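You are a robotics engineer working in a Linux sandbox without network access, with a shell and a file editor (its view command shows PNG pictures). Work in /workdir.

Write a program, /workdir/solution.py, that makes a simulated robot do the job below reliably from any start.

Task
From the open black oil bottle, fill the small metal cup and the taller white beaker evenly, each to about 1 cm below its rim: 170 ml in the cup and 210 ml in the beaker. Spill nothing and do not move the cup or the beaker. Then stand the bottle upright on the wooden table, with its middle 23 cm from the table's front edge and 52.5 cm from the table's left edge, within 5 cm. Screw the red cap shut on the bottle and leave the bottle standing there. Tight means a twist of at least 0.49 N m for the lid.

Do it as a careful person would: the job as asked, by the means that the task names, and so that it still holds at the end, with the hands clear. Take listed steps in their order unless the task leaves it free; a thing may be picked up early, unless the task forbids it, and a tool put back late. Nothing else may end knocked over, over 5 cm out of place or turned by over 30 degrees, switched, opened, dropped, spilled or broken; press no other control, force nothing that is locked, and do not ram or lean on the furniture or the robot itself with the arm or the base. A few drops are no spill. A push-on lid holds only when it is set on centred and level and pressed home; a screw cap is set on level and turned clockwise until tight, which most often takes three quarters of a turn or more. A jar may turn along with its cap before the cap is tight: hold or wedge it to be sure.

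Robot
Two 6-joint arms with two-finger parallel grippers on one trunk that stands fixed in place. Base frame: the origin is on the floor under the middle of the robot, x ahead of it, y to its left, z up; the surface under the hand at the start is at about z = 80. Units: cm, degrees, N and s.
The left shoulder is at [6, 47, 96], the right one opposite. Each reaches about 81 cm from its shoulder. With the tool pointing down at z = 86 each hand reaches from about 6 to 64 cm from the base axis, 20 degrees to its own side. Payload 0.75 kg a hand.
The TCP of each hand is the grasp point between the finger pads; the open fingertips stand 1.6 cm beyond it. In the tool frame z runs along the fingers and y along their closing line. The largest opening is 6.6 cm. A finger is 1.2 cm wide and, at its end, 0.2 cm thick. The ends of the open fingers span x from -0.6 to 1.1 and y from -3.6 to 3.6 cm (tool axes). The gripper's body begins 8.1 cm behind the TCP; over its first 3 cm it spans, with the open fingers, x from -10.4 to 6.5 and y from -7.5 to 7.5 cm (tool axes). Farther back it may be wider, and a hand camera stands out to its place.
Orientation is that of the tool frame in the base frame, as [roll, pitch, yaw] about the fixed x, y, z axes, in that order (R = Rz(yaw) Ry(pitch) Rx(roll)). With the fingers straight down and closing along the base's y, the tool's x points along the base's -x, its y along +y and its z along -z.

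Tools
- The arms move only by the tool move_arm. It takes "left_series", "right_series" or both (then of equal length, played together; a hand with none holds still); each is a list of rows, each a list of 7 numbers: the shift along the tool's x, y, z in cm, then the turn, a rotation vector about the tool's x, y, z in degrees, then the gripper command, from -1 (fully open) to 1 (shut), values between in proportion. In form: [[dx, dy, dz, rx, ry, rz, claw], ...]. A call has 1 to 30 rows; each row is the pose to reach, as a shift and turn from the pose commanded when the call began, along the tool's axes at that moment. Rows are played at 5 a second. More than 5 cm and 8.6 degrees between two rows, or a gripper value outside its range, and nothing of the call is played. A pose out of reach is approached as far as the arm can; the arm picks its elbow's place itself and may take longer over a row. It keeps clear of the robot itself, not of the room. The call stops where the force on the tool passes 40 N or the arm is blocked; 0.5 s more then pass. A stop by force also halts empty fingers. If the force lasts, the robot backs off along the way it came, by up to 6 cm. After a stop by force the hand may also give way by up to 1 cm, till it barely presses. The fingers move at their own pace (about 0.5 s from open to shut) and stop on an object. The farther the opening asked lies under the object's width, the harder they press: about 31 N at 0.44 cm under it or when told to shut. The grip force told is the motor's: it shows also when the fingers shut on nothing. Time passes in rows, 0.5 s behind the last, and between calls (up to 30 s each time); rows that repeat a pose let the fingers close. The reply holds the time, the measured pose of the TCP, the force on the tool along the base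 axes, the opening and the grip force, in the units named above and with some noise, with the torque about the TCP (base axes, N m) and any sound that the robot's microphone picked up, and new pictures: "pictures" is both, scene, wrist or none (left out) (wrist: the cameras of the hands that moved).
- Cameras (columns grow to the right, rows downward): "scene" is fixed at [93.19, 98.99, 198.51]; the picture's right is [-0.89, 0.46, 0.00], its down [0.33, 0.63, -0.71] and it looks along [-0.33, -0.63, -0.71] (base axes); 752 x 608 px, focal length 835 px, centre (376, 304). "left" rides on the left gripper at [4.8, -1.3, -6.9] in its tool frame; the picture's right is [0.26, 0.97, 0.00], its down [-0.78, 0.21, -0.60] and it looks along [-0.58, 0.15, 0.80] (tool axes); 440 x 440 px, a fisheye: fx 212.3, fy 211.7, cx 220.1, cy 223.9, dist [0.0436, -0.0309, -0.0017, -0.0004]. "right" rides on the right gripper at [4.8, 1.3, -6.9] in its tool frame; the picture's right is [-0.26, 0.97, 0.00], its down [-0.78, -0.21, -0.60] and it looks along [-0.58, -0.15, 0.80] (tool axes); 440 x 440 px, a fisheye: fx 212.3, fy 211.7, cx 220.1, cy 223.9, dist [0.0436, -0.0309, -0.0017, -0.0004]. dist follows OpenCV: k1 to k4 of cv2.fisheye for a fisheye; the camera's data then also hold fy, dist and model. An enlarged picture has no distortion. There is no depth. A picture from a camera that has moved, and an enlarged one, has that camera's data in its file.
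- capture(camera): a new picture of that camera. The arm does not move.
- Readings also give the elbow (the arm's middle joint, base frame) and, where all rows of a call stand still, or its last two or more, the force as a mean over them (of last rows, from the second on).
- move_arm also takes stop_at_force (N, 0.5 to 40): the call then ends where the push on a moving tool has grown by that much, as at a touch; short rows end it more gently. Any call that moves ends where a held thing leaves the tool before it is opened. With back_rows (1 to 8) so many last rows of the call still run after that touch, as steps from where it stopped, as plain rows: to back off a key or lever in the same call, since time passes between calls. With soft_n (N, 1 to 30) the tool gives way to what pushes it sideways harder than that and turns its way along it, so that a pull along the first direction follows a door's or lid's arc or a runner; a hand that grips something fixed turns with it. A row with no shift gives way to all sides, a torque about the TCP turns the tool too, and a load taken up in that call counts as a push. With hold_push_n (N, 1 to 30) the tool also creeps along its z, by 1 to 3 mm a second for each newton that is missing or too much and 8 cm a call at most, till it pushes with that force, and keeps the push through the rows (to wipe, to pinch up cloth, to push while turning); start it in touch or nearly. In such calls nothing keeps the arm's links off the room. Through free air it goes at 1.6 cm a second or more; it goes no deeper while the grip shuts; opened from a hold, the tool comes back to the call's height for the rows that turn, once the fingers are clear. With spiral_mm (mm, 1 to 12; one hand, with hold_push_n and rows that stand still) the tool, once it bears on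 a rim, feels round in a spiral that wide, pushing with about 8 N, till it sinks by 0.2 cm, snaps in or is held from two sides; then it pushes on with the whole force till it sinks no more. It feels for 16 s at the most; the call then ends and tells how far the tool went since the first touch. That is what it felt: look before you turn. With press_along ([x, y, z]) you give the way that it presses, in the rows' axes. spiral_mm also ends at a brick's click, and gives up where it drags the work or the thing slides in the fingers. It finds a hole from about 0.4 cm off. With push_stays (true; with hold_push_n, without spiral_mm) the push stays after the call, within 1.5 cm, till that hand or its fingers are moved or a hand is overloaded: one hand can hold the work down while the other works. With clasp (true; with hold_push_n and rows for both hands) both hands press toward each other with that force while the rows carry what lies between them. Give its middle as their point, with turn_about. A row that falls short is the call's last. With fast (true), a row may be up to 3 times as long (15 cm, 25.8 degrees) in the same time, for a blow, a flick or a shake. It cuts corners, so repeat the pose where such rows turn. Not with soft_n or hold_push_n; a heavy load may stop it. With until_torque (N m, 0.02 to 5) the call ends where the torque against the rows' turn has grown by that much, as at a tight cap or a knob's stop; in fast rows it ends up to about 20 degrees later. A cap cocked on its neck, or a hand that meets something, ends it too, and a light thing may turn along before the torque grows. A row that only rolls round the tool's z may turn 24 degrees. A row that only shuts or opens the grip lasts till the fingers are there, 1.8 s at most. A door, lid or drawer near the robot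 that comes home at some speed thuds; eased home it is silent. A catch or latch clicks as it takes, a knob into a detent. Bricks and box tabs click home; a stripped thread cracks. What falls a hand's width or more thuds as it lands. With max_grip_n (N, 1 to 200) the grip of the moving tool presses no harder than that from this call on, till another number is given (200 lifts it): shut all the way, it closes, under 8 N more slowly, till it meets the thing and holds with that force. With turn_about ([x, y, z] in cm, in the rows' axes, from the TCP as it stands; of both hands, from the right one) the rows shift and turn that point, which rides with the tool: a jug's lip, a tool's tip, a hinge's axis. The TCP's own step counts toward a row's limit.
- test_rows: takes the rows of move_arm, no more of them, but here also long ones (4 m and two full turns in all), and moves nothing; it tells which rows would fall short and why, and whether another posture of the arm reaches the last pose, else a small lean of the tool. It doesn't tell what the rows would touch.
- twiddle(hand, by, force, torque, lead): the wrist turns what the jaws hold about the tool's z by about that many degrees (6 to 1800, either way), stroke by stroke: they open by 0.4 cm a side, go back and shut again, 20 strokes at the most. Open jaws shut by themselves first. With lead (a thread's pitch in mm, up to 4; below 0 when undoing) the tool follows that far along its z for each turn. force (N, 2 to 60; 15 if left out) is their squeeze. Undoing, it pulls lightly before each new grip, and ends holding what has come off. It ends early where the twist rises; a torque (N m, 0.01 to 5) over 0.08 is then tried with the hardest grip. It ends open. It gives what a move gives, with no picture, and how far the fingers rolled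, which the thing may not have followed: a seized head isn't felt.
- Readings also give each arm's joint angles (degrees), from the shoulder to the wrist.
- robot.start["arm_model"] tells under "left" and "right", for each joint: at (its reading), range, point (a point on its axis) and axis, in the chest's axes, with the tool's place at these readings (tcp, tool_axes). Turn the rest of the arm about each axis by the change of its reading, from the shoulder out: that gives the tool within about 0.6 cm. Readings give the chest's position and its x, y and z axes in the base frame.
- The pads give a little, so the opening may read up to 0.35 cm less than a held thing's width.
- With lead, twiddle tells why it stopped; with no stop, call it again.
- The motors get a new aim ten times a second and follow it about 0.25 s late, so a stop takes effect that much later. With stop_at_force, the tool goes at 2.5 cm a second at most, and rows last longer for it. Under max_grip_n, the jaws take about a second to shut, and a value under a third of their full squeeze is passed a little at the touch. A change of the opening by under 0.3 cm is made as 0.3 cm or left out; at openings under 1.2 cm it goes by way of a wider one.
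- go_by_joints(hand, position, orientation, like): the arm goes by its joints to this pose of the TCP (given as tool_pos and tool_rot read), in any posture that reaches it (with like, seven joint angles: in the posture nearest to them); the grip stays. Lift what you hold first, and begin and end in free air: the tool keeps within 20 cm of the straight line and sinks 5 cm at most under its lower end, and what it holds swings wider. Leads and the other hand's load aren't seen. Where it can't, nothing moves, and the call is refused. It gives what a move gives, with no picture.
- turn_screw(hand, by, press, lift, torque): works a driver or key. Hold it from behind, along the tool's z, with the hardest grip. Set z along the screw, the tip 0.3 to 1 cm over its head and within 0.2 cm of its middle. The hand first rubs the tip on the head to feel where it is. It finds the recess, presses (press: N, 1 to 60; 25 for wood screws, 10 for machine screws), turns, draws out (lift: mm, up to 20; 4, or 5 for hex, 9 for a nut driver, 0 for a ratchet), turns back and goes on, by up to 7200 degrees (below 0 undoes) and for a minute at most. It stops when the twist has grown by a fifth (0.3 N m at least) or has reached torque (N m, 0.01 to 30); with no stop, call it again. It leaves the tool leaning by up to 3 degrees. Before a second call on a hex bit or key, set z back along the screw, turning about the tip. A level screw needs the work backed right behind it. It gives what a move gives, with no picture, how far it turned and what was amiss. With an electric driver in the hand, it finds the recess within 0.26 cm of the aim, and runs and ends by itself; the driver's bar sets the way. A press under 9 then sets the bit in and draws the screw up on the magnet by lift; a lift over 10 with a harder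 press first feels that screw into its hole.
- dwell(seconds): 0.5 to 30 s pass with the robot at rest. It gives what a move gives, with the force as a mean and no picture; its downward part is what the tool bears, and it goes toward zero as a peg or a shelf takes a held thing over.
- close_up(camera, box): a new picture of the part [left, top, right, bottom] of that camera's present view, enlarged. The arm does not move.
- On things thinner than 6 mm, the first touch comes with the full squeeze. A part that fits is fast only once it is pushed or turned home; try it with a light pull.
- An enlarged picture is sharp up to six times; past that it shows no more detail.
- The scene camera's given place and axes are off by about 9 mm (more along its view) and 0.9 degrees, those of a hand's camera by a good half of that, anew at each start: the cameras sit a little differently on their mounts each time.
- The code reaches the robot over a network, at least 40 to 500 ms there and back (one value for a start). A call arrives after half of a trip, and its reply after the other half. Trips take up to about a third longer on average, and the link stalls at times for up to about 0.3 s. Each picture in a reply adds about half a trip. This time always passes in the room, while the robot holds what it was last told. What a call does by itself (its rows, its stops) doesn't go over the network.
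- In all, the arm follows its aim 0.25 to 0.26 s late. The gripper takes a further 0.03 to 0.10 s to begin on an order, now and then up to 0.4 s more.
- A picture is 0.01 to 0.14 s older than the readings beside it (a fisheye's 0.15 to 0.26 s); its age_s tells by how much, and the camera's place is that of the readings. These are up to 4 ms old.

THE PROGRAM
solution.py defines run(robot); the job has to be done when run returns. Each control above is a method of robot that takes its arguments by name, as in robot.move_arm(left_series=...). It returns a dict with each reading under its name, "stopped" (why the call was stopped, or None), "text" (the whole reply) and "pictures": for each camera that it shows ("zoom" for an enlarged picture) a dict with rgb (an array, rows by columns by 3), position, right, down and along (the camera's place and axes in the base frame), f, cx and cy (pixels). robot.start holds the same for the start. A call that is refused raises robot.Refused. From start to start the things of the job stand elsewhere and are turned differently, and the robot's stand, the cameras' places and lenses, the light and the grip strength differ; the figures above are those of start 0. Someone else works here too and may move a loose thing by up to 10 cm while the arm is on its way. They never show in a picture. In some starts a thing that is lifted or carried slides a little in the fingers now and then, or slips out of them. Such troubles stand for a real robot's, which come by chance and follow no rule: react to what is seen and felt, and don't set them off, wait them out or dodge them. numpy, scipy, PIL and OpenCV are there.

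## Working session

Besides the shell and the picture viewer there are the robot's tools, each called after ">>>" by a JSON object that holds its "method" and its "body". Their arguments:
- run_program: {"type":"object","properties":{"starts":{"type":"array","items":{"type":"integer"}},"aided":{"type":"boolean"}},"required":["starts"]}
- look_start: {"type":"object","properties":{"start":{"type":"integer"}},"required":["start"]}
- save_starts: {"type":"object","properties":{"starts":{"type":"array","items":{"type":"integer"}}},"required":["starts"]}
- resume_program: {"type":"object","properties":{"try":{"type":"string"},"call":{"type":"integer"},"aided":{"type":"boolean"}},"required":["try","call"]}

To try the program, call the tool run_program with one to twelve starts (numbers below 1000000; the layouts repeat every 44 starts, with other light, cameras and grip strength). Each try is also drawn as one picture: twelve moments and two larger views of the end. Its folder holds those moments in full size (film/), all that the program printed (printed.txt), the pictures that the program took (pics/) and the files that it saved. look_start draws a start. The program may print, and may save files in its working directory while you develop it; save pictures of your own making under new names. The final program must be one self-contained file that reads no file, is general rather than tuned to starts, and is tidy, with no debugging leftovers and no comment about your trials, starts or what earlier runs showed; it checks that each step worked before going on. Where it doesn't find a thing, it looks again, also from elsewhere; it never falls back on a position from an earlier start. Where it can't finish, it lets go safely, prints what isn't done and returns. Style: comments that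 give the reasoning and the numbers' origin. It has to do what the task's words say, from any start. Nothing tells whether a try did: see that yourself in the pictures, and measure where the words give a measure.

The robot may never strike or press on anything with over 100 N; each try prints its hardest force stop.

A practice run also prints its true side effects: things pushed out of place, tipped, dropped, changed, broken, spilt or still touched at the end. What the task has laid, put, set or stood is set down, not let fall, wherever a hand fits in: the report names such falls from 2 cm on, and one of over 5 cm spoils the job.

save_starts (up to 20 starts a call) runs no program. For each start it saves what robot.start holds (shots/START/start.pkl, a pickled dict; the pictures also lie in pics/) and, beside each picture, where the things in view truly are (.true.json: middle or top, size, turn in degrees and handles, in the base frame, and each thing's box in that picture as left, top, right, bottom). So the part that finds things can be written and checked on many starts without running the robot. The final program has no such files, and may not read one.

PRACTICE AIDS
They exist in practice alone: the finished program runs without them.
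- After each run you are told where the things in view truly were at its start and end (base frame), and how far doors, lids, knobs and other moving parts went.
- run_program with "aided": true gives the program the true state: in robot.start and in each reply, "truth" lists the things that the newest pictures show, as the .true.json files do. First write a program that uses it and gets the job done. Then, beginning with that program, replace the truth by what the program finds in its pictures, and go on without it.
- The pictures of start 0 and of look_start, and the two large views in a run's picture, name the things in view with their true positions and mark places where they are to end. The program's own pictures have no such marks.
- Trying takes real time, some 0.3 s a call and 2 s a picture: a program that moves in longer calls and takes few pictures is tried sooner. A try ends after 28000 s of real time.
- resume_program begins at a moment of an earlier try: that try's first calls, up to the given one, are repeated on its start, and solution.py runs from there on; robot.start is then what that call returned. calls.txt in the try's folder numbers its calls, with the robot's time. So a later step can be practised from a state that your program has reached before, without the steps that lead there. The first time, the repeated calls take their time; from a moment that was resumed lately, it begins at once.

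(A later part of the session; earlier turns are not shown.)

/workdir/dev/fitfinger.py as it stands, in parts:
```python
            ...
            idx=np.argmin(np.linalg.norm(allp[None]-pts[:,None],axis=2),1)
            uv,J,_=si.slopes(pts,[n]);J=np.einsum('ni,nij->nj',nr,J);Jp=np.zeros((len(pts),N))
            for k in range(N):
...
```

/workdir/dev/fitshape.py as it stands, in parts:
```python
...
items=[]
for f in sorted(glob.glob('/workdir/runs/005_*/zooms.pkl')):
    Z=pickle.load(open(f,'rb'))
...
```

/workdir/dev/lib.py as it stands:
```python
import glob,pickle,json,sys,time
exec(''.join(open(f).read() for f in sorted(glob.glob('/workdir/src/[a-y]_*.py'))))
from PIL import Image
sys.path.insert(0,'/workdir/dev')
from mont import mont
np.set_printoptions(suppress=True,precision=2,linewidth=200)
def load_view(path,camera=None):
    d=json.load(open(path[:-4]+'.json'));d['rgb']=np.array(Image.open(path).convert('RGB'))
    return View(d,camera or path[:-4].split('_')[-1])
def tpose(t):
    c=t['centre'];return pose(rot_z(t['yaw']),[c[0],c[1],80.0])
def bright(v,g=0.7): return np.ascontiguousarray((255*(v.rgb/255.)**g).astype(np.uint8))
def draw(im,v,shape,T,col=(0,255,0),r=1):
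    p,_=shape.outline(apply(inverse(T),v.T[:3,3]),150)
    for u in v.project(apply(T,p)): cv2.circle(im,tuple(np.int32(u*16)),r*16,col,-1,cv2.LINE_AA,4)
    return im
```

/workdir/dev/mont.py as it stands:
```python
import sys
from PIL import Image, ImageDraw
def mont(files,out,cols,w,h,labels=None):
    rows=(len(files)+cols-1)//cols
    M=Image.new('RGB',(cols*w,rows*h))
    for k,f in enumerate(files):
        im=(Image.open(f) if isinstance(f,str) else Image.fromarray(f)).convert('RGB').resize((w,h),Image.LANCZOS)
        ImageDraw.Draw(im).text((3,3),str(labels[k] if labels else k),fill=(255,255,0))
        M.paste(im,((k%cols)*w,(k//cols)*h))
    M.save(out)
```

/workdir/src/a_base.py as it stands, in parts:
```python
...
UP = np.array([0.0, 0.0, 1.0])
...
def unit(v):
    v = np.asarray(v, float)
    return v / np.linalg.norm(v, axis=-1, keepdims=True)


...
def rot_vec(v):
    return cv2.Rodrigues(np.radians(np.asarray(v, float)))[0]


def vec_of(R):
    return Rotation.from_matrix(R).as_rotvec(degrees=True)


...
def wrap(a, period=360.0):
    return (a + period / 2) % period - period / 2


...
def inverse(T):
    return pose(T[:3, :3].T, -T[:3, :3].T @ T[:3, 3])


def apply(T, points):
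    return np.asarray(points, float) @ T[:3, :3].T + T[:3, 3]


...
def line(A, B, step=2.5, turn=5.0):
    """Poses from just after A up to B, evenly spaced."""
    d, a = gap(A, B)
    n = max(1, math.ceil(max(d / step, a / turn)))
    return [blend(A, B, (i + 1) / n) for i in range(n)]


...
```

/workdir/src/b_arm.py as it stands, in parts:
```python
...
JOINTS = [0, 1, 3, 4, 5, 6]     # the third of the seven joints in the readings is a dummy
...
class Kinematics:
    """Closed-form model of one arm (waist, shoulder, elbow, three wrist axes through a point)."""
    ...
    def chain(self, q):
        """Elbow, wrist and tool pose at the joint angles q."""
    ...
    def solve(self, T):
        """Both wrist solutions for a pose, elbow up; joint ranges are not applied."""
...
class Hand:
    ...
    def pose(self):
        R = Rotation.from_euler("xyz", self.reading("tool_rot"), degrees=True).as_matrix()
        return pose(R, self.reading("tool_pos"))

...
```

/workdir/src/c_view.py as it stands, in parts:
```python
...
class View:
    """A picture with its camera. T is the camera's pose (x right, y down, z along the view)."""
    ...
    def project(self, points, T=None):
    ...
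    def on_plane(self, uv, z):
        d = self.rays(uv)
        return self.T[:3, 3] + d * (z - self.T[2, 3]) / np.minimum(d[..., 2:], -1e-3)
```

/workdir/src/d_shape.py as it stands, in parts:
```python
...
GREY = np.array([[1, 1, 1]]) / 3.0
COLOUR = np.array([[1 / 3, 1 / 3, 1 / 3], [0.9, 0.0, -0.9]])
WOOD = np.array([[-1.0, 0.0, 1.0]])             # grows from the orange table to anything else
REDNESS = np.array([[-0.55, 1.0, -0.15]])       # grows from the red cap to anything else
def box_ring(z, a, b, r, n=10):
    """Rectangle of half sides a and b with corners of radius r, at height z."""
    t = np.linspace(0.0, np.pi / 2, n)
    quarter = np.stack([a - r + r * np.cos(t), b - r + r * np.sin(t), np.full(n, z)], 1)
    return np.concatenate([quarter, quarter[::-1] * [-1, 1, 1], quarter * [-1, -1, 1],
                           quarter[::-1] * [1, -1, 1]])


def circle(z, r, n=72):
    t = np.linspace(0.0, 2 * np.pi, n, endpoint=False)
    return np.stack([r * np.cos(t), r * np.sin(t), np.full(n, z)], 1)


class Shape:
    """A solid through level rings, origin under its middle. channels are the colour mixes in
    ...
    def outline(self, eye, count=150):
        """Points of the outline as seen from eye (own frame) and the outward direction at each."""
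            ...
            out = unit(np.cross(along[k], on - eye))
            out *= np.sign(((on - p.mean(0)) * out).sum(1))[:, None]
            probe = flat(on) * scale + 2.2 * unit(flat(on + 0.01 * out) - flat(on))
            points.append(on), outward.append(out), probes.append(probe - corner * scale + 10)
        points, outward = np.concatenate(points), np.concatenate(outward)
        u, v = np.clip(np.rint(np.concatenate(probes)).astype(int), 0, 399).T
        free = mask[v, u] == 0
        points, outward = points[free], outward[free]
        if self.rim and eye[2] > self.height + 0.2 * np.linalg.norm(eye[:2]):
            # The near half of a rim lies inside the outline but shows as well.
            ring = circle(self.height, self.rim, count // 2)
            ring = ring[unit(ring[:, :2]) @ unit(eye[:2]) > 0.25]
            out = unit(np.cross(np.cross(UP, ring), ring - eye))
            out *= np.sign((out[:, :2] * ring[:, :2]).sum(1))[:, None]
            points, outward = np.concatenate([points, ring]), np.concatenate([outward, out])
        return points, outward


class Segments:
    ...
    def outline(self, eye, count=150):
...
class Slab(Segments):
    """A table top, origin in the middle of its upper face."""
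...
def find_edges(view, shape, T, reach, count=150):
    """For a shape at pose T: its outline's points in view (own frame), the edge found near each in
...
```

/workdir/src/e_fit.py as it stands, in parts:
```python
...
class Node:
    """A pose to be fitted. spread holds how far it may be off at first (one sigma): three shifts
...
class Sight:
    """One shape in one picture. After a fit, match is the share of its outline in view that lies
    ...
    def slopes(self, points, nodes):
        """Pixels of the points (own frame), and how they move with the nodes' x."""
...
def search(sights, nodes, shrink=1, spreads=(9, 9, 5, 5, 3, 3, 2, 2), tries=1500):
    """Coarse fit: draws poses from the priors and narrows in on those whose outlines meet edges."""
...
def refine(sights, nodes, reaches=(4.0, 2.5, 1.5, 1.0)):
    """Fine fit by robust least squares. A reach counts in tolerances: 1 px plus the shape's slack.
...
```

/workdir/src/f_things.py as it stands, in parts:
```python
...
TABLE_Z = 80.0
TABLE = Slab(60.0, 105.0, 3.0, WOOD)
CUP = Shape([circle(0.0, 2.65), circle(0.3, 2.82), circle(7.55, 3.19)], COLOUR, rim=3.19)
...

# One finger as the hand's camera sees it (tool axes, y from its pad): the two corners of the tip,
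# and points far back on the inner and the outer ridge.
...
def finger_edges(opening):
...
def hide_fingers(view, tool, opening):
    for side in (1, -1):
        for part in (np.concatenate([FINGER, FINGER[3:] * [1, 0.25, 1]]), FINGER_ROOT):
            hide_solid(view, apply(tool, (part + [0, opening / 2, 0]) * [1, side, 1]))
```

View /workdir/m.png

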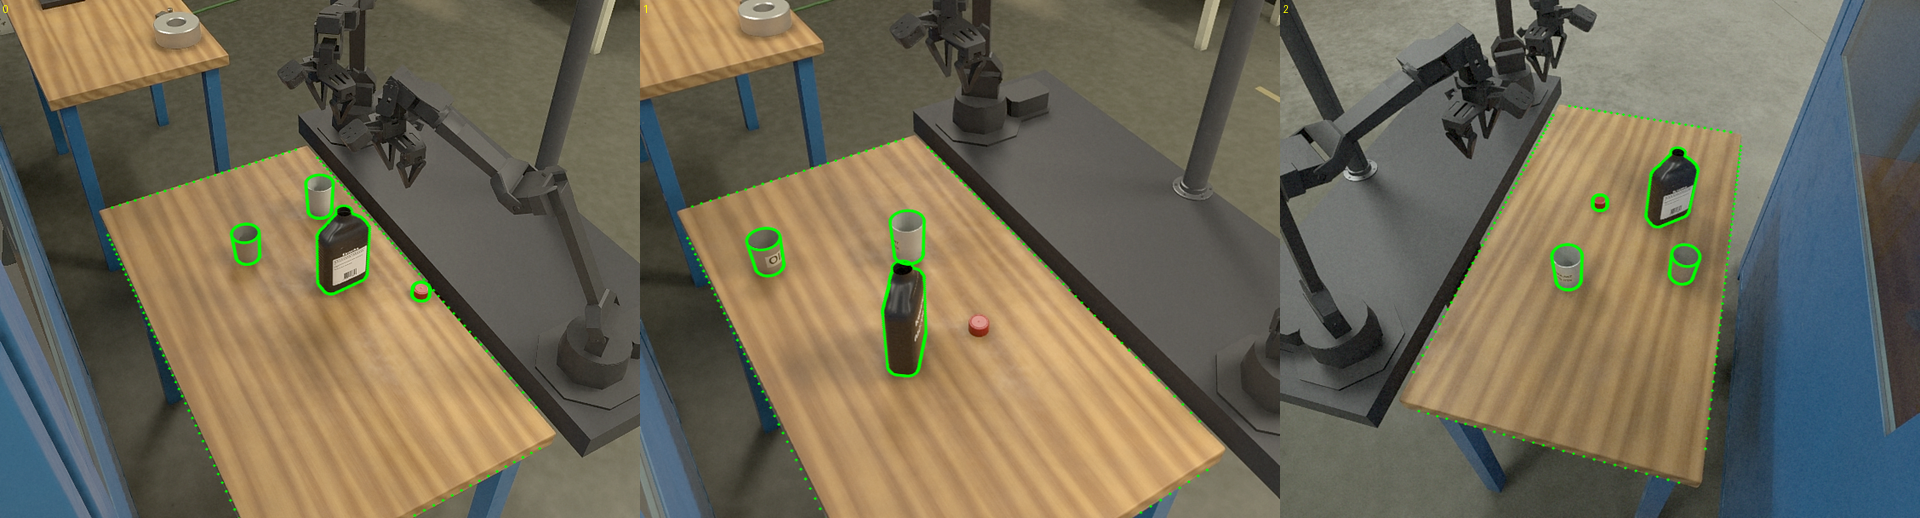

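```bash
cd /workdir && cat > dev/hidden.py <<'E'
exec(open('/workdir/dev/lib.py').read())
SH={'motor oil bottle':BOTTLE,'oil cup':CUP,'coolant beaker':BEAKER,'lid':CAP}
s0=pickle.load(open('/workdir/shots/0/start.pkl','rb'))
ims=[];OUT=[]
for f in sorted(glob.glob('/workdir/runs/009_*/views.pkl')):
    tr,D=pickle.load(open(f,'rb'));T={t['name']:t for t in tr}
    for side in('right','left'):
        d=[x for x in D if x[0]==side][:10];kin=Kinematics(s0,side)
        vs=[View(x[3],side) for x in d];fix=Node(np.eye(4))
        m=Node(inverse(d[0][2])@vs[0].given,(.45,.35,.45,.3,.3,.3));S=[Sight(v,m,finger_edges(x[4]),fix,slack=0.01) for v,x in zip(vs[:3],d)]
        search(S,[m]);refine(S,[m]);print(f[-17:-10],side,'mount',m.x*m.spread)
        A=[];b=[];rows=[]
        for v,x in zip(vs,d):
            v.T=x[2]@m.T;hide_fingers(v,x[2],x[4])
            cam=Node(v.T,(1.,1.,1.,2.5,2.5,2.5))
            S=[Sight(v,cam,TABLE,Node(pose(None,T['long wooden table']['top'])),slack=.1,count=300)]+[Sight(v,cam,SH[n],Node(tpose(t))) for n,t in T.items() if n in SH]
            search(S,[cam],spreads=(17,17,9,9,5,5,3,3,2,2));C=refine(S,[cam])
            tool=cam.T@inverse(m.T);e=np.r_[tool[:3,3]-x[2][:3,3],vec_of(tool[:3,:3]@x[2][:3,:3].T)]
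            q=x[1];dq=[q2-q for q2 in kin.solve(tool) if q2[4]*q[4]>0]
            print('  q',q.round(),'e',e.round(1),'dq',wrap(dq[0]).round(1) if dq else None,'m',np.round([s.match for s in S],1))
            OUT.append((f,side,q,x[2],tool,v,cam.T,T))
            im=bright(v);im[v.hidden>0]//=2
            for s in S: draw(im,v,s.shape,s.thing.T)
            ims.append(im);v.maps.clear()
mont(ims[:20:3],'/workdir/m.png',4,440,440)
pickle.dump([(o[0],o[1],o[2],o[3],o[4],o[6]) for o in OUT],open('/workdir/dev/hidden.pkl','wb'))
E
python3 dev/hidden.py | tr -s ' ' | head -34
```

```text
start15 right mount [-0.56 -0.03 0.72 0.17 0.16 -0.04]
 q [ 48. 32. 43. -27. 82. -130.] e [-0.3 -0. 0.2 0.5 -1.6 -3.1] dq [ 0.9 -0.4 0.8 -2.3 0.1 4.2] m [1. 0.5 0.8 0.8 1. ]
 q [ 29. 31. 39. -169. -82. 9.] e [ 0.1 0.1 0.3 0.2 -0.5 -3.4] dq [ 0.7 -0. -0.5 -2. 0.6 3.8] m [1. 0.9 0.9 1. 0.5]
 q [ 57. 14. 65. 145. -85. 86.] e [ 0.2 0.4 0.4 1.4 -2.3 -2.2] dq [ 0.8 0.5 -0.8 -2. 0.3 3.4] m [1. 1. 0.9 1. 0.9]
 q [ 22. -15. 113. 61. 38. 107.] e [-0.2 0.3 -0.3 0.2 2.2 -0.1] dq [ 0.6 0.3 -0.2 -1.4 0.4 3.1] m [1. 1. 1. 1. 0.]
 q [ 41. 18. 67. 166. -68. 42.] e [ 0.1 0.3 0.3 1. -1.9 -2.4] dq [ 0.9 -0.3 0.6 -2.3 1.4 4.2] m [1. 0.9 0.6 0.9 1. ]
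 q [ 29. 7. 86. 18. 41. 168.] e [-0.2 0.2 -0.2 0.2 1.2 -1.7] dq [ 0.7 0.1 -0.1 -2. 0.3 3.9] m [1. 1. 0.7 1. 0. ]
 q [ 54. 25. 47. 9. 119. 12.] e [ 0.2 -0. 0. -2.5 -1.1 -3.1] dq [ 0.5 1.5 -2.5 -1.7 2. 3.5] m [1. 1. 1. 1. 0.]
 q [ 50. 33. 43. -26. 82. -126.] e [-0.3 0. 0.2 0.5 -1.6 -3.1] dq [ 1. -0.3 0.7 -2.4 0.1 4.2] m [1. 0.6 0.8 0.9 1. ]
 q [ 70. 30. 49. -53. 115. -76.] e [ 0. -0.1 0.2 0.8 -3.2 -2.2] dq [ 0.4 0.2 0.2 -1.8 0.4 3.2] m [1. 1. 0.9 1. 1. ]
 q [ 40. 2. 80. -0. 125. 40.] e [ 0.2 -0.6 0.1 -2.3 -1.4 -2.8] dq [-0.3 -0.2 0.1 -1.5 0.5 2.6] m [1. 0. 0. 0. 0.]
start15 left mount [-0.37 -0.11 -0.06 -0.21 -0.19 -0.16]
 q [58. 6. 78. 0. 88. -4.] e [-0.4 -0.4 0.6 -3.3 2. 3.3] dq [-0.7 -0.8 0.3 3.1 -1.1 2.9] m [1. 1. 0.9 1. 1. ]
 q [36. 20. 65. 48. 68. 81.] e [-0. 0.3 1.2 -3.2 2.8 2.8] dq [-0.8 -1.7 2.1 3.4 -1.8 1.7] m [1. 1. 0.9 1. 0. ]
 q [42. 15. 74. 38. 54. 96.] e [-0.1 0.3 1.2 -3.5 2.6 2.9] dq [-0.6 -1.8 1.8 3. -1.8 2.1] m [1. 1. 0.9 1. 0. ]
 q [ 37. 17. 64. 15. 93. -40.] e [ 0.1 -0.3 0.8 -2.9 1.6 3.3] dq [-1.1 -0.5 -0.3 3.1 -0.5 2.7] m [1. 0.9 0.9 1. 1. ]
 q [ 48. 21. 58. 4. 89. -49.] e [-0.3 -0.2 0.7 -3.4 1.8 3.1] dq [-0.8 -1.2 0.7 3.1 -1.2 2.9] m [1. 0.9 1. 1. 1. ]
 q [ 58. -9. 103. -41. 36. -109.] e [-0.4 0.2 0.3 -5. 2.8 1.3] dq [-0.6 -1.2 0.9 2.8 -1.6 2.9] m [1. 0.9 1. 1. 1. ]
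 q [ 59. 8. 87. -55. 39. -120.] e [-0.4 0.3 0.3 -5.1 2.8 1.1] dq [-0.5 -1.3 1.1 2.5 -1.4 3.4] m [1. 0.9 0.9 1. 1. ]
 q [65. 27. 49. -3. 93. 34.] e [-0.4 -0.2 0.7 -3.4 2.5 2.9] dq [-0.7 -1.2 0.9 3.1 -1.6 3.1] m [1. 1. 0.9 1. 1. ]
 q [ 41. 28. 56. 34. 55. 114.] e [-0.1 0.2 1.3 -3.7 2.8 2.9] dq [-0.6 -1.8 2. 2.9 -2. 2.5] m [1. 0.7 0.8 0.9 1. ]
 q [ 40. 2. 80. 0. 125. 40.] e [-0.4 -0.2 0.2 -2.4 0. 2.9] dq [-0.9 -1.1 0.5 2.9 -1. 2.6] m [1. 0. 0. 0. 1.]
start23 right mount [-0.43 0.54 0.04 0.24 -0.28 -0.03]
 q [ 46. 22. 61. -27. 75. -128.] e [-0.3 0.6 0.8 -2.6 -3.6 2.1] dq [ 1.9 -0.4 0.7 -4.1 -1. -0.2] m [0.9 0.7 0.9 0.9 1. ]
 q [ 26. 22. 53. -167. -77. 4.] e [-0.8 -0. -0.3 -3.9 -1.6 1.3] dq [ 1.8 -1.2 1.7 -4. 0.1 -0.6] m [0.9 0.9 0.9 0.8 0. ]
 q [ 56. 5. 77. -35. 81. -94.] e [ 0.1 0.6 1. -2.1 -3.4 2.2] dq [ 1.7 0.1 -0.4 -3.6 -0.6 -0.9] m [1. 1. 0.9 1. 0.3]
 q [ 50. 27. 37. 15. 118. 56.] e [ 0.1 0.4 0. -1.1 -3. 0.8] dq [ 1.4 0.8 -1.8 -3.4 0.2 -0.8] m [1. 0.9 0.7 1. 1. ]
 q [ 22. 36. 29. 6. 114. -100.] e [ 0. 0.3 0.1 -2.9 -2.4 0.9] dq [ 1.8 -0.4 0.4 -3.9 -1. -0.8] m [0.9 0.9 0.9 1. 0.1]
 q [ 16. -20. 118. -117. -43. -76.] e [-0.9 0.6 -0.8 -4.1 -1.6 3.4] dq [ 1.7 -0.1 0. -4. -0.7 -0.8] m [1. 1. 0.9 1. 0. ]
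 q [ 39. 12. 76. -14. 65. -140.] e [-0.1 0.5 0.5 -2.8 -3.4 2.2] dq [ 1.8 -0.5 0.7 -4. -1.1 -0.3] m [0.9 0.9 0.9 0.9 0. ]
 q [ 39. 31. 45. 23. 84. 106.] e [ 0. 0.5 -0.3 -2.3 -3.3 1.2] dq [ 1.5 0.5 -1.1 -3.8 -0.3 -0.7] m [1. 0.7 0.9 1. 1. ]
 q [ 26. 1. 94. 22. 40. 162.] e [-0.3 0.4 -0. -3.5 -3.1 2. ] dq [ 1.6 -0.4 0.5 -3.9 -1.2 -0.6] m [1. 1. 0.9 0.9 0. ]
 q [ 40. 1. 80. -0. 125. 40.] e [ 0.3 -0.3 0. -1.4 -2.6 1.8] dq [ 1.1 -0.5 0.4 -3.3 -1. -1.2] m [1. 0.8 0. 0. 0. ]
start23 left mount [ 0.48 0.56 0.01 -0.3 -0.01 -0. ]
```

View /workdir/m.png

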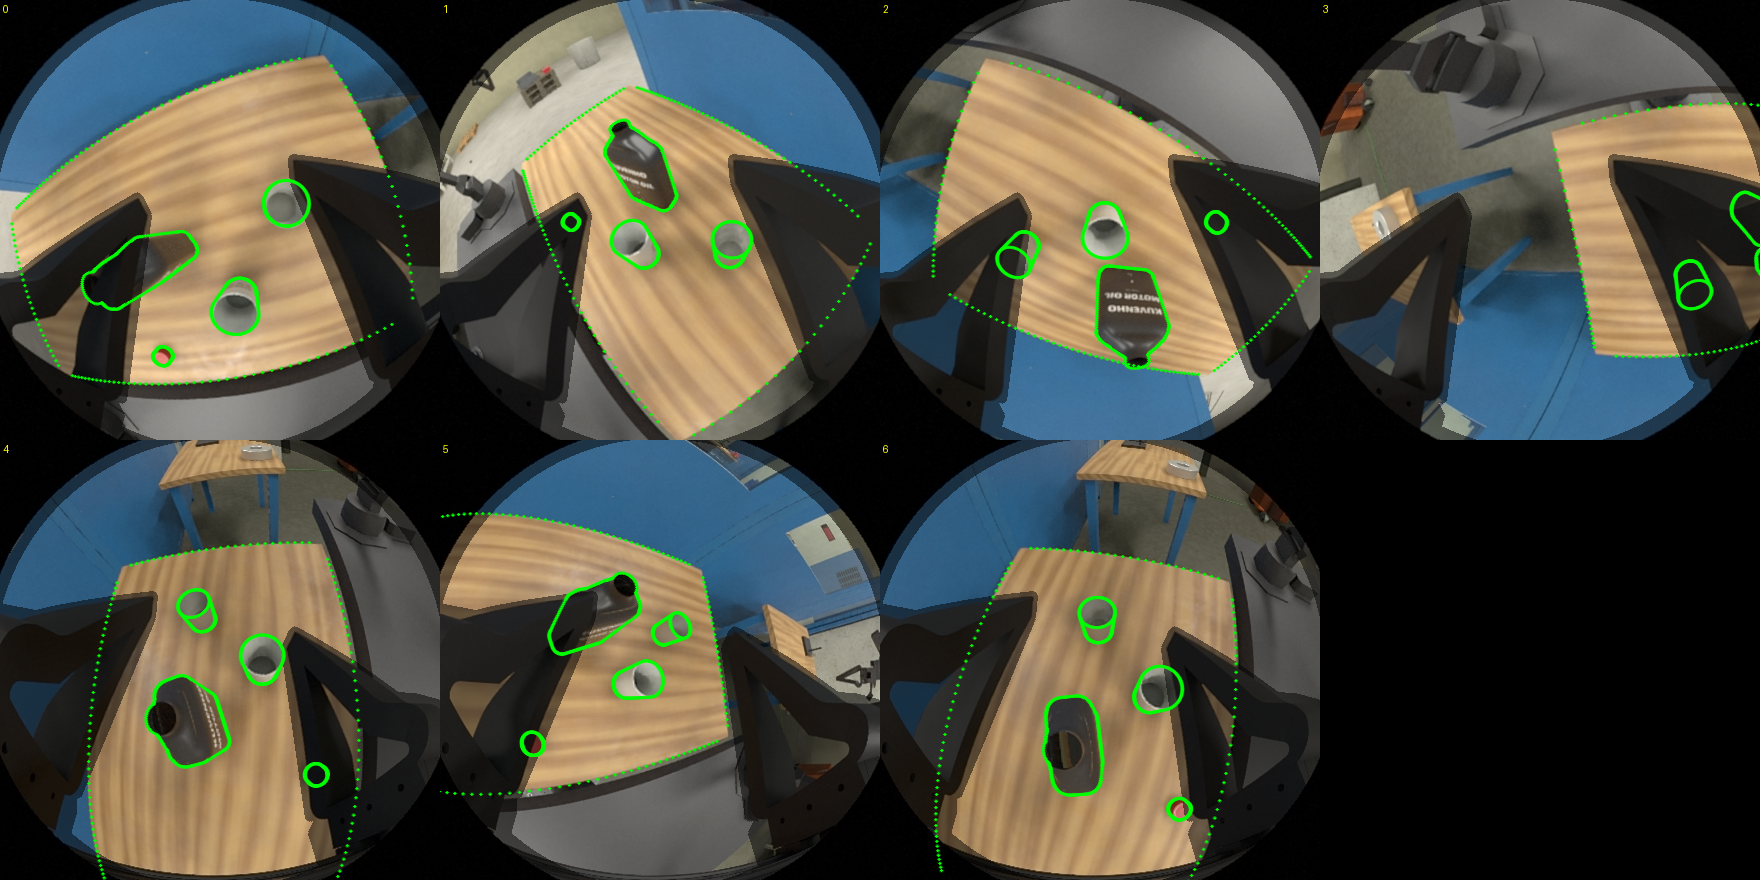

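```bash
cd /workdir && cat > dev/hidden2.py <<'E'
exec(open('/workdir/dev/lib.py').read())
s0=pickle.load(open('/workdir/shots/0/start.pkl','rb'))
O=pickle.load(open('/workdir/dev/hidden.pkl','rb'))
for f in sorted(set(o[0] for o in O)):
  for side in('right','left'):
    d=[o for o in O if o[0]==f and o[1]==side][:9];kin=Kinematics(s0,side);m=inverse(d[0][4])@d[0][5]
    for use_mount in(0,1):
        def res(x,raw=False):
            r=[]
            for o in d:
                q=[q2 for q2 in kin.solve(o[3]) if q2[4]*o[2][4]>0][0]
                C=kin.chain(q+x[:6])[2]@pose(rot_vec(x[9:12]),x[6:9])@m
                r.append(np.r_[(C[:3,3]-o[5][:3,3])/.1,vec_of(C[:3,:3]@o[5][:3,:3].T)/.2])
            r=np.array(r)
            if raw: return r*[.1,.1,.1,.2,.2,.2]
            return np.r_[r.ravel(),x[:6]/3,x[6:]/(.3 if use_mount else .001)]
        x=least_squares(res,np.zeros(12)).x
        print(f[-17:-10],side,x[:6],x[6:] if use_mount else '','rms',res(x,1).std(0))
E
python3 dev/hidden2.py | tr -s ' '
```

```text
start15 right [ 0.64 0.19 -0.35 -1.88 0.67 3.52] rms [0.19 0.08 0.14 0.25 0.31 0.13]
start15 right [ 0.53 0.19 -0.42 -1.72 0.69 3.36] [-0.14 -0.04 -0.01 -0.09 0.36 0.03] rms [0.12 0.08 0.1 0.1 0.19 0.11]
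start15 left [-0.64 -1.22 0.85 2.84 -1.37 2.79] rms [0.17 0.09 0.08 0.13 0.27 0.18]
start15 left [-0.62 -1.22 0.85 2.81 -1.38 2.83] [-0.05 0.12 -0.03 0.14 0.1 -0.03] rms [0.1 0.1 0.05 0.12 0.2 0.21]
start23 right [ 1.65 -0.28 0.18 -3.83 -0.87 -0.81] rms [0.16 0.08 0.08 0.1 0.19 0.15]
start23 right [ 1.67 -0.15 0.02 -3.8 -0.85 -0.81] [-0.12 0.04 -0.04 -0.11 0.11 -0.01] rms [0.1 0.08 0.07 0.11 0.13 0.13]
start23 left [ 0.2 -0.83 0.99 0.83 -1.91 4.28] rms [0.13 0.15 0.08 0.29 0.21 0.2 ]
start23 left [ 0.24 -0.75 0.98 0.77 -2.04 4.3 ] [-0.04 -0.04 -0.11 0.37 0.11 -0.04] rms [0.11 0.13 0.09 0.21 0.16 0.11]
start41 right [-1.28 -1.65 1.56 4.14 -1.75 -2.1 ] rms [0.17 0.13 0.13 0.21 0.22 0.19]
start41 right [-1.23 -1.62 1.36 4.17 -1.68 -2.11] [-0.16 0.19 0.07 -0.1 0.08 -0.02] rms [0.11 0.15 0.12 0.19 0.15 0.18]
start41 left [-0.44 -1.16 0.88 2.11 -1.36 -0.5 ] rms [0.11 0.13 0.2 0.12 0.26 0.12]
start41 left [-0.36 -0.96 0.82 2.02 -1.49 -0.4 ] [ 0.05 0.05 -0.19 0.27 0.11 0. ] rms [0.08 0.09 0.18 0.09 0.14 0.1 ]
```

```bash
cd /workdir && cat > dev/bundle.py <<'E'
exec(open('/workdir/dev/lib.py').read())
def sring(z,a,b,n,k=40):
    t=(np.arange(k)+.5)*2*np.pi/k;c,s=np.cos(t),np.sin(t)
    return np.stack([a*np.sign(c)*np.abs(c)**(2/n),b*np.sign(s)*np.abs(s)**(2/n),np.full(k,z)],1)
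def shape_jac(make,p,sh,pts,eye,count):
    """motion of outline points with shape parameters: (N,3,P)"""
    out=np.zeros((len(pts),3,len(p)))
    if isinstance(sh,Segments):
        allp=sh.outline(eye,count)[0];idx=np.argmin(np.linalg.norm(allp[None]-pts[:,None],axis=2),1)
        for k,s2 in enumerate(make):
            p2=s2.outline(eye,count)[0]
            if len(p2)==len(allp): out[:,:,k]=(p2[idx]-pts)/1e-3
        return out
    R=np.array(sh.rings);zs=R[:,0,2];k0=np.clip(np.searchsorted(zs,pts[:,2])-1,0,len(zs)-2);fr=((pts[:,2]-zs[k0])/(zs[k0+1]-zs[k0]))[:,None]
    j=np.argmin(np.linalg.norm(R[k0]*(1-fr)[:,None]+R[k0+1]*fr[:,None]-pts[:,None],axis=2),1)
    for k,s2 in enumerate(make):
        D=(np.array(s2.rings)-R)/1e-3;out[:,:,k]=D[k0,j]*(1-fr)+D[k0+1,j]*fr
    return out
def bundle(models,groups,reaches,sig=0.25):
    """models: name->[make,p]; groups: (nodes,[(view,cam,name,thing,slack,count)])"""
    names=list(models);p0={n:models[n][1].copy() for n in names};ofs=np.cumsum([0]+[len(models[n][1]) for n in names]);N=ofs[-1]
    for reach in reaches:
        SH={n:models[n][0](models[n][1]) for n in names};DS={n:[models[n][0](models[n][1]+1e-3*e) for e in np.eye(len(models[n][1]))] for n in names}
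        Hs=np.zeros((N,N));gs=np.zeros(N);keep=[];stat={n:[] for n in names}
        for nodes,obs in groups:
            Js=[];ms=[];ws=[]
            for v,cam,n,th,slack,count in obs:
                sh=SH[n];v.T=cam.T;si=Sight(v,cam,sh,th);ppcm=v.f[0]/np.linalg.norm(apply(th.T,sh.middle)-v.T[:3,3])
                pts,e,nr,_=find_edges(v,sh,th.T,1.5*reach*(1+slack*ppcm),count);ok=np.isfinite(e[:,0])
                if ok.sum()<10: continue
                pts,e,nr=pts[ok],e[ok],nr[ok];uv,J,sc=si.slopes(pts,nodes);tol=1+slack*sc
                w=apply(th.T,pts);lens=np.stack([v.project(w+.01*a)-uv for a in np.eye(3)],2)/.01
                Jp=np.zeros((len(pts),N));i=names.index(n)
                Jp[:,ofs[i]:ofs[i+1]]=np.einsum('ni,nij->nj',nr,lens@th.T[:3,:3]@shape_jac(DS[n],models[n][1],sh,pts,apply(inverse(th.T),v.T[:3,3]),count))
                Js.append(np.hstack([Jp,np.einsum('ni,nij->nj',nr,J)])/tol[:,None]);m=((e-uv)*nr).sum(1);ms.append(m/tol);ws.append(np.full(len(m),100/count));stat[n].append(np.median(np.abs(m/sc)))
            if not Js: keep.append(None);continue
            J=np.vstack(Js);m=np.concatenate(ms);w=np.concatenate(ws)*4/(1+(m/(reach/2))**2)**2;x=np.concatenate([n.x for n in nodes])
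            H=J.T@(J*w[:,None]);g=J.T@(w*m);H[N:,N:]+=np.eye(len(x));g[N:]-=x
            Ai=np.linalg.inv(H[N:,N:]);Hs+=H[:N,:N]-H[:N,N:]@Ai@H[N:,:N];gs+=g[:N]-H[:N,N:]@Ai@g[N:];keep.append((Ai,g[N:],H[N:,:N]))
        dev=np.concatenate([models[n][1]-p0[n] for n in names])
        dp=np.linalg.solve(Hs+np.eye(N)*(1/sig**2+50),gs-dev/sig**2)
        for i,n in enumerate(names): models[n][1]=models[n][1]+dp[ofs[i]:ofs[i+1]]
        for (nodes,_),k in zip(groups,keep):
            if k is None: continue
            d=k[0]@(k[1]-k[2]@dp)
            for i,nd in enumerate(nodes): nd.x=nd.x+d[6*i:6*i+6]
    for n in names: print(n,models[n][1].round(3).tolist(),'median miss cm',np.round(np.median(stat[n]),3))
def table(p):
    t=Slab(p[0],p[1],p[2],WOOD);t.edges+=[p[3],p[4],0];return t
ZS=[15.0,15.7,16.4,17.1,17.8,18.5,19.1]
def bottle(p):
    r=[box_ring(0,p[0],p[1],p[2]),box_ring(.3,p[3],p[4],p[5]),box_ring(1.0,p[6],p[7],p[8]),box_ring(14.2,p[6],p[7],p[8])]
    for i,z in enumerate(ZS): a,b,c=p[9+3*i:12+3*i];r.append(box_ring(z,a,b,min(a,b,c)))
    return Shape(r+[box_ring(19.6,p[-2],p[-2],p[-2]),box_ring(p[-1],p[-2],p[-2],p[-2])],GREY)
MODELS={'long wooden table':[table,np.array([60,105,3,0,0.])],
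 'oil cup':[lambda p:Shape([circle(0,p[0]),circle(0.3,p[1]),circle(p[3],p[2])],COLOUR,rim=p[2]),np.array([2.65,2.82,3.19,7.55])],
 'coolant beaker':[lambda p:Shape([circle(0,p[0]),circle(0.3,p[1]),circle(p[3],p[2])],COLOUR),np.array([2.7,2.98,3.37,9.1])],
 'lid':[lambda p:Shape([circle(0,p[0]),circle(1.8,p[1]),circle(p[3],p[2])],REDNESS),np.array([1.97,1.94,1.87,2.1])],
 'motor oil bottle':[bottle,np.array([5.2,2.15,1.4, 5.55,2.65,1.8, 5.85,2.8,1.9, 5.85,2.8,1.9, 5.55,2.7,1.9, 5.0,2.4,1.7, 4.3,2.1,1.5, 3.55,2.1,1.6, 2.8,2.1,1.8, 2.2,2.0,1.8, 1.68,21.1])]}
def thing_nodes(T):
    return {n:(Node(pose(None,t['top'])) if 'top' in t else Node(tpose(t),(.03,.03,0,0,0,.3 if 'bottle' in n else 0))) for n,t in T.items()}
def base_groups():
    G=[]
    for f in sorted(glob.glob('/workdir/runs/005_*/zooms.pkl')):
        Z=pickle.load(open(f,'rb'));N=thing_nodes({t['name']:t for t in Z['truth']});v=View(Z['scene'],'scene');cam=Node(v.given,(.55,)*6)
        S=[Sight(v,cam,MODELS[n][0](MODELS[n][1]),N[n],slack=.1) for n in N];search(S,[cam]);refine(S,[cam]);v.maps.clear()
        obs=[(v,cam,'long wooden table',N['long wooden table'],.05,400)]+[(View(Z[k],'scene'),cam,n,N[n],.02,200) for k in('bottle','cup','beaker','lid') for n in N if k in n and k in Z]
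        G.append(([cam]+list(N.values()),obs))
    O=pickle.load(open('/workdir/dev/hidden.pkl','rb'))
    for f in sorted(set(o[0] for o in O)):
        tr,D=pickle.load(open(f,'rb'));N=thing_nodes({t['name']:t for t in tr});obs=[];cams=[]
        for side in('right','left'):
            for o,x in list(zip([o for o in O if o[0]==f and o[1]==side],[x for x in D if x[0]==side]))[:9]:
                v=View(x[3],side);v.T=o[5];hide_fingers(v,o[4],6.6);cam=Node(o[5],(1,)*6);cams.append(cam)
                obs+=[(v,cam,n,N[n],.05 if 'table' in n else .02,300 if 'table' in n else 150) for n in N]
        G.append((cams+list(N.values()),obs))
    return G
if __name__=='__main__':
    G=base_groups();bundle(MODELS,G,(6,5,4,3,3,2,2,1.5,1.5,1.2,1.2))
    print(np.array([g[0][0].x for g in G[:12]]).T)
E
time python3 dev/bundle.py
```

```text
long wooden table [59.897, 104.952, 3.099, 0.003, -0.106] median miss cm 0.039
oil cup [2.519, 2.825, 3.143, 7.749] median miss cm 0.055
coolant beaker [2.599, 3.004, 3.398, 9.29] median miss cm 0.028
lid [1.845, 1.932, 1.863, 2.256] median miss cm 0.03
motor oil bottle [5.121, 2.075, 1.434, 5.573, 2.648, 2.244, 5.848, 2.567, 1.543, 5.818, 2.797, 2.168, 5.606, 2.694, 2.042, 5.09, 2.319, 1.535, 4.385, 1.987, 1.364, 3.64, 2.047, 1.436, 2.935, 2.265, 1.973, 2.282, 2.158, 1.988, 1.672, 21.248] median miss cm 0.034
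[[ 0.43  1.14 -2.    0.92 -1.87  0.62 -0.71  1.97  0.47 -0.65  1.03 -0.64]
 [ 2.3   2.28  0.73 -0.06 -0.9   0.76 -0.8   0.12  1.56  5.    1.6   0.76]
 [ 2.86  0.31 -0.81  0.67 -1.33  1.63  1.97  0.34  2.42  0.04  3.06 -0.54]
 [ 0.72  0.4  -1.24  1.44  0.45 -0.23 -0.58  0.18  1.68 -0.53  0.77  1.48]
 [ 0.89 -0.28 -1.88 -1.32  0.2   0.71  0.03 -0.69  0.76  0.33 -0.22  0.95]
 [-0.64 -0.48 -0.74 -0.92 -0.21 -0.09  1.24  0.83 -1.42  0.02 -0.65  0.03]]
real	0m28.025s
user	0m43.955s
sys	0m1.908s
```

```bash
cd /workdir && python3 - <<'E'
s=open('dev/bundle.py').read()
s=s.replace("t.edges+=[p[3],p[4],0];return t","t.edges+=[p[3],p[4],p[5]];t.thickness=p[2];return t").replace("np.array([60,105,3,0,0.])","np.array([60,105,3,0,0.,0])")
s=s.replace("cam=Node(v.given,(.55,)*6)","cam=Node(v.given,(.55,.55,1.4,.55,.55,.55),axes=v.given[:3,:3])")
s=s.replace("    print(np.array([g[0][0].x for g in G[:12]]).T)","""    print(np.array([g[0][0].x for g in G[:12]]).T)
    ims=[]
    for g in G[:12:3]:
        for v,cam,n,th,_,_ in g[1]:
            if n in('oil cup','coolant beaker'):
                v.T=cam.T;ims.append(draw(bright(v,.8),v,MODELS[n][0](MODELS[n][1]),th.T)[60:-60,170:-170])
    mont(ims,'/workdir/m.png',4,412,488)""")
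open('dev/bundle.py','w').write(s)
E
python3 dev/bundle.py
```

```text
long wooden table [59.665, 104.427, 3.541, 0.011, -0.168, 0.254] median miss cm 0.031
oil cup [2.491, 2.818, 3.144, 7.753] median miss cm 0.053
coolant beaker [2.578, 3.0, 3.397, 9.293] median miss cm 0.025
lid [1.834, 1.931, 1.862, 2.268] median miss cm 0.029
motor oil bottle [5.098, 2.051, 1.45, 5.533, 2.629, 2.2, 5.855, 2.573, 1.569, 5.823, 2.801, 2.165, 5.611, 2.698, 2.04, 5.1, 2.32, 1.535, 4.393, 1.99, 1.37, 3.65, 2.055, 1.46, 2.943, 2.267, 1.978, 2.28, 2.16, 1.978, 1.672, 21.25] median miss cm 0.034
[[ 0.9   1.29 -1.78 -0.52  1.59  0.17 -0.95  1.86  0.42 -1.8   0.16  0.94]
 [-0.32 -1.87 -0.42  0.22  0.48 -0.23 -1.11 -0.9  -0.37 -2.82 -0.75  0.94]
 [-1.42  0.51  0.61 -0.21  0.89 -0.69 -0.59  0.13 -1.06  1.46 -1.33  0.08]
 [-0.04  0.41 -1.65 -1.61 -0.18  0.75 -0.44  0.41 -1.07 -0.52 -0.63 -0.96]
 [ 1.22  0.54  1.64  0.32  0.3   0.25 -1.16 -0.04  1.87 -0.13  0.47  1.06]
 [-0.42  0.16 -0.36  0.91 -0.17 -0.37 -0.61 -1.04 -0.08  0.1   0.27 -0.9 ]]
```

View /workdir/m.png

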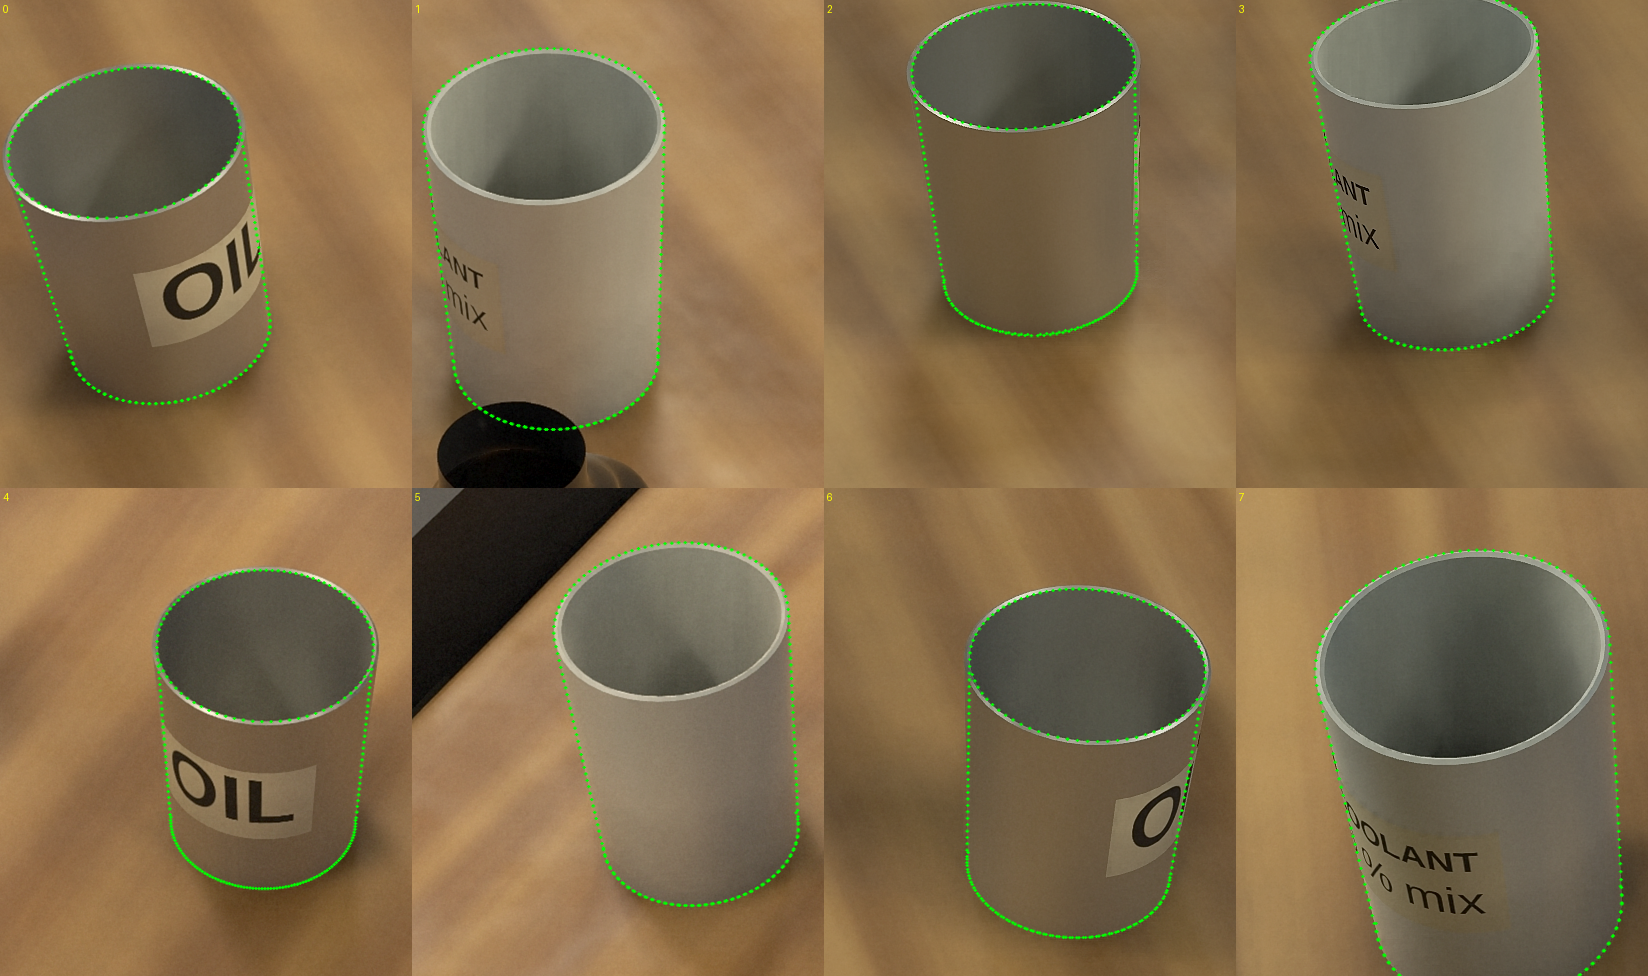

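```bash
cd /workdir && python3 - <<'E'
s=open('src/d_shape.py').read()
a=s.index("        if self.rim and eye[2]");b=s.index("            out = unit(np.cross(np.cross(UP, ring)")
s=s[:a]+"""        if self.rim and eye[2] > self.height + 0.2 * np.linalg.norm(eye[:2]):
            # The inner edge of a rim lies inside the outline but shows as well.
            ring = circle(self.height, self.rim, count // 2)
"""+s[b:]
open('src/d_shape.py','w').write(s)
s=open('dev/bundle.py').read()
a=s.index(" 'oil cup':");b=s.index(" 'motor oil bottle':")
s=s[:a]+""" 'oil cup':[lambda p:Shape([circle(0,p[0]),circle(7.5,p[1])],COLOUR,rim=3.15),np.array([2.8,3.3])],
 'coolant beaker':[lambda p:Shape([circle(0,p[0]),circle(9.0,p[1])],COLOUR,rim=3.2),np.array([2.98,3.4])],
 'lid':[lambda p:Shape([circle(0,p[0]),circle(1.8,p[1]),circle(p[3],p[2])],REDNESS),np.array([1.97,1.94,1.87,2.1])],
"""+s[b:]
s=s.replace("for n in names: print(n,models","""for n in ('oil cup','coolant beaker'):
        rr=[]
        for nodes,obs in groups:
            for v,cam,m,th,_,_ in obs:
                if m==n and v.f[0]>2000:
                    v.T=cam.T;pts,e,nr,_=find_edges(v,SH[n],th.T,3,200);k=(np.abs(np.linalg.norm(pts[:,:2],axis=1)-SH[n].rim)<1e-4)&(pts[:,2]>SH[n].height-1e-4)&np.isfinite(e[:,0])
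                    rr.append(np.median(np.linalg.norm((v.on_plane(e[k],80+SH[n].height)-th.T[:3,3])[:,:2],axis=1)))
        print(n,'inner',np.round(rr,2))
    for n in names: print(n,models""")
open('dev/bundle.py','w').write(s)
E
python3 dev/bundle.py | head -7
```

```text
oil cup inner [3.15 3.15 3.15 3.15 3.14 3.15 3.14 3.16 3.14 3.15 3.15 3.15]
coolant beaker inner [3.19 3.19 3.19 3.19 3.19 3.19 3.19 3.19 3.19 3.19 3.19 3.18]
long wooden table [59.702, 104.629, 3.985, -0.008, -0.023, 0.013] median miss cm 0.033
oil cup [2.795, 3.173] median miss cm 0.066
coolant beaker [3.006, 3.385] median miss cm 0.04
lid [1.937, 1.913, 1.822, 2.182] median miss cm 0.041
motor oil bottle [5.2, 2.15, 1.4, 5.788, 2.746, 2.37, 5.834, 2.579, 1.506, 5.784, 2.776, 2.162, 5.512, 2.658, 2.062, 4.875, 2.177, 1.327, 4.16, 1.944, 1.305, 3.415, 2.099, 1.486, 2.695, 2.251, 1.964, 2.096, 2.049, 1.927, 1.673, 21.039] median miss cm 0.032
```

```bash
cd /workdir && python3 - <<'E'
s=open('src/f_things.py').read()
a=s.index("TABLE = Slab");b=s.index("# One finger as")
s=s[:a]+'''TABLE_DEPTH, TABLE_WIDTH = 60.0, 105.0
TABLE = Slab(TABLE_DEPTH - 0.3, TABLE_WIDTH - 0.35, 3.95, WOOD)     # its edges are rounded
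CUP = Shape([circle(0.0, 2.78), circle(7.5, 3.28)], COLOUR, rim=3.15)
BEAKER = Shape([circle(0.0, 3.0), circle(9.0, 3.39)], COLOUR, rim=3.19)
CAP = Shape([circle(0.0, 1.96), circle(1.8, 1.93), circle(2.15, 1.84)], REDNESS)
BOTTLE = Shape([box_ring(*row) for row in (
    (0.0, 5.2, 2.15, 1.4), (0.3, 5.65, 2.65, 2.0), (1.0, 5.83, 2.72, 1.8), (15.0, 5.8, 2.75, 1.95),
    (15.7, 5.5, 2.66, 2.0), (16.4, 4.9, 2.2, 1.35), (17.1, 4.16, 1.95, 1.3), (17.8, 3.4, 2.1, 1.5),
    (18.5, 2.7, 2.25, 1.95), (19.1, 2.1, 2.05, 1.9), (19.6, 1.67, 1.67, 1.67),
    (21.04, 1.67, 1.67, 1.67))], GREY)

'''+s[b:]
open('src/f_things.py','w').write(s)
s=open('src/d_shape.py').read()
s=s.replace("""            ring = circle(self.height, self.rim, count // 2)
""","""            if self.high[0] - self.rim < 0.15:      # so thin that its outer edge is not told apart
                low = points[:, 2] < self.height - 1e-6
                points, outward = points[low], outward[low]
            ring = circle(self.height, self.rim, count // 2)
""")
open('src/d_shape.py','w').write(s)
E
cat > dev/plat.py <<'E'
exec(open('/workdir/dev/lib.py').read())
SH={'motor oil bottle':BOTTLE,'oil cup':CUP,'coolant beaker':BEAKER,'lid':CAP}
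ims=[]
for i in (0,5,8,11):
    s=pickle.load(open(f'/workdir/shots/{i}/start.pkl','rb'));v=View(s['pictures']['scene'],'scene')
    T={t['name']:t for t in json.load(open(f'/workdir/shots/{i}/pics/000_scene.true.json'))['things']}
    cam=Node(v.given,(.55,.55,1.4,.55,.55,.55),axes=v.given[:3,:3]);tb=Node(pose(None,T['long wooden table']['top']))
    S=[Sight(v,cam,TABLE,tb,slack=.1,count=300)]+[Sight(v,cam,SH[n],Node(tpose(t))) for n,t in T.items() if n in SH]
    search(S,[cam]);refine(S,[cam])
    if i==0:
        print(least_squares(lambda p:(v.project(np.array([[p[0],-p[1],p[2]],[p[0],p[1],p[2]],[p[0],p[1],p[3]]]))-[[350,136],[686,506],[686,537]]).ravel(),[18,60,83,78]).x)
    im=bright(v,.55)
    def L(a,b,c=(0,255,0)): cv2.line(im,*[tuple(int(x) for x in v.project(np.array(p,float))) for p in(a,b)],c,1,cv2.LINE_AA)
    L((18,-62,83.3),(18,62,83.3));L((18,-62,83.3),(-20,-62,83.3));L((18,62,83.3),(-20,62,83.3));L((-15,0,83.3),(-15,0,150));L((100,-60,0),(100,60,0),(255,0,0));L((100,-60,90),(100,60,90),(255,0,0))
    for side in('left','right'):
        k=Kinematics(s,side);e,w,t=k.chain(np.array(s[side+'_joint angles'])[JOINTS]);L(k.shoulder,e);L(e,w);L(w,t[:3,3])
    ims.append(im)
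mont(ims,'/workdir/m.png',2,752,608)
E
python3 dev/plat.py
```

```text
[17.61 59.35 83.74 76.45]
```

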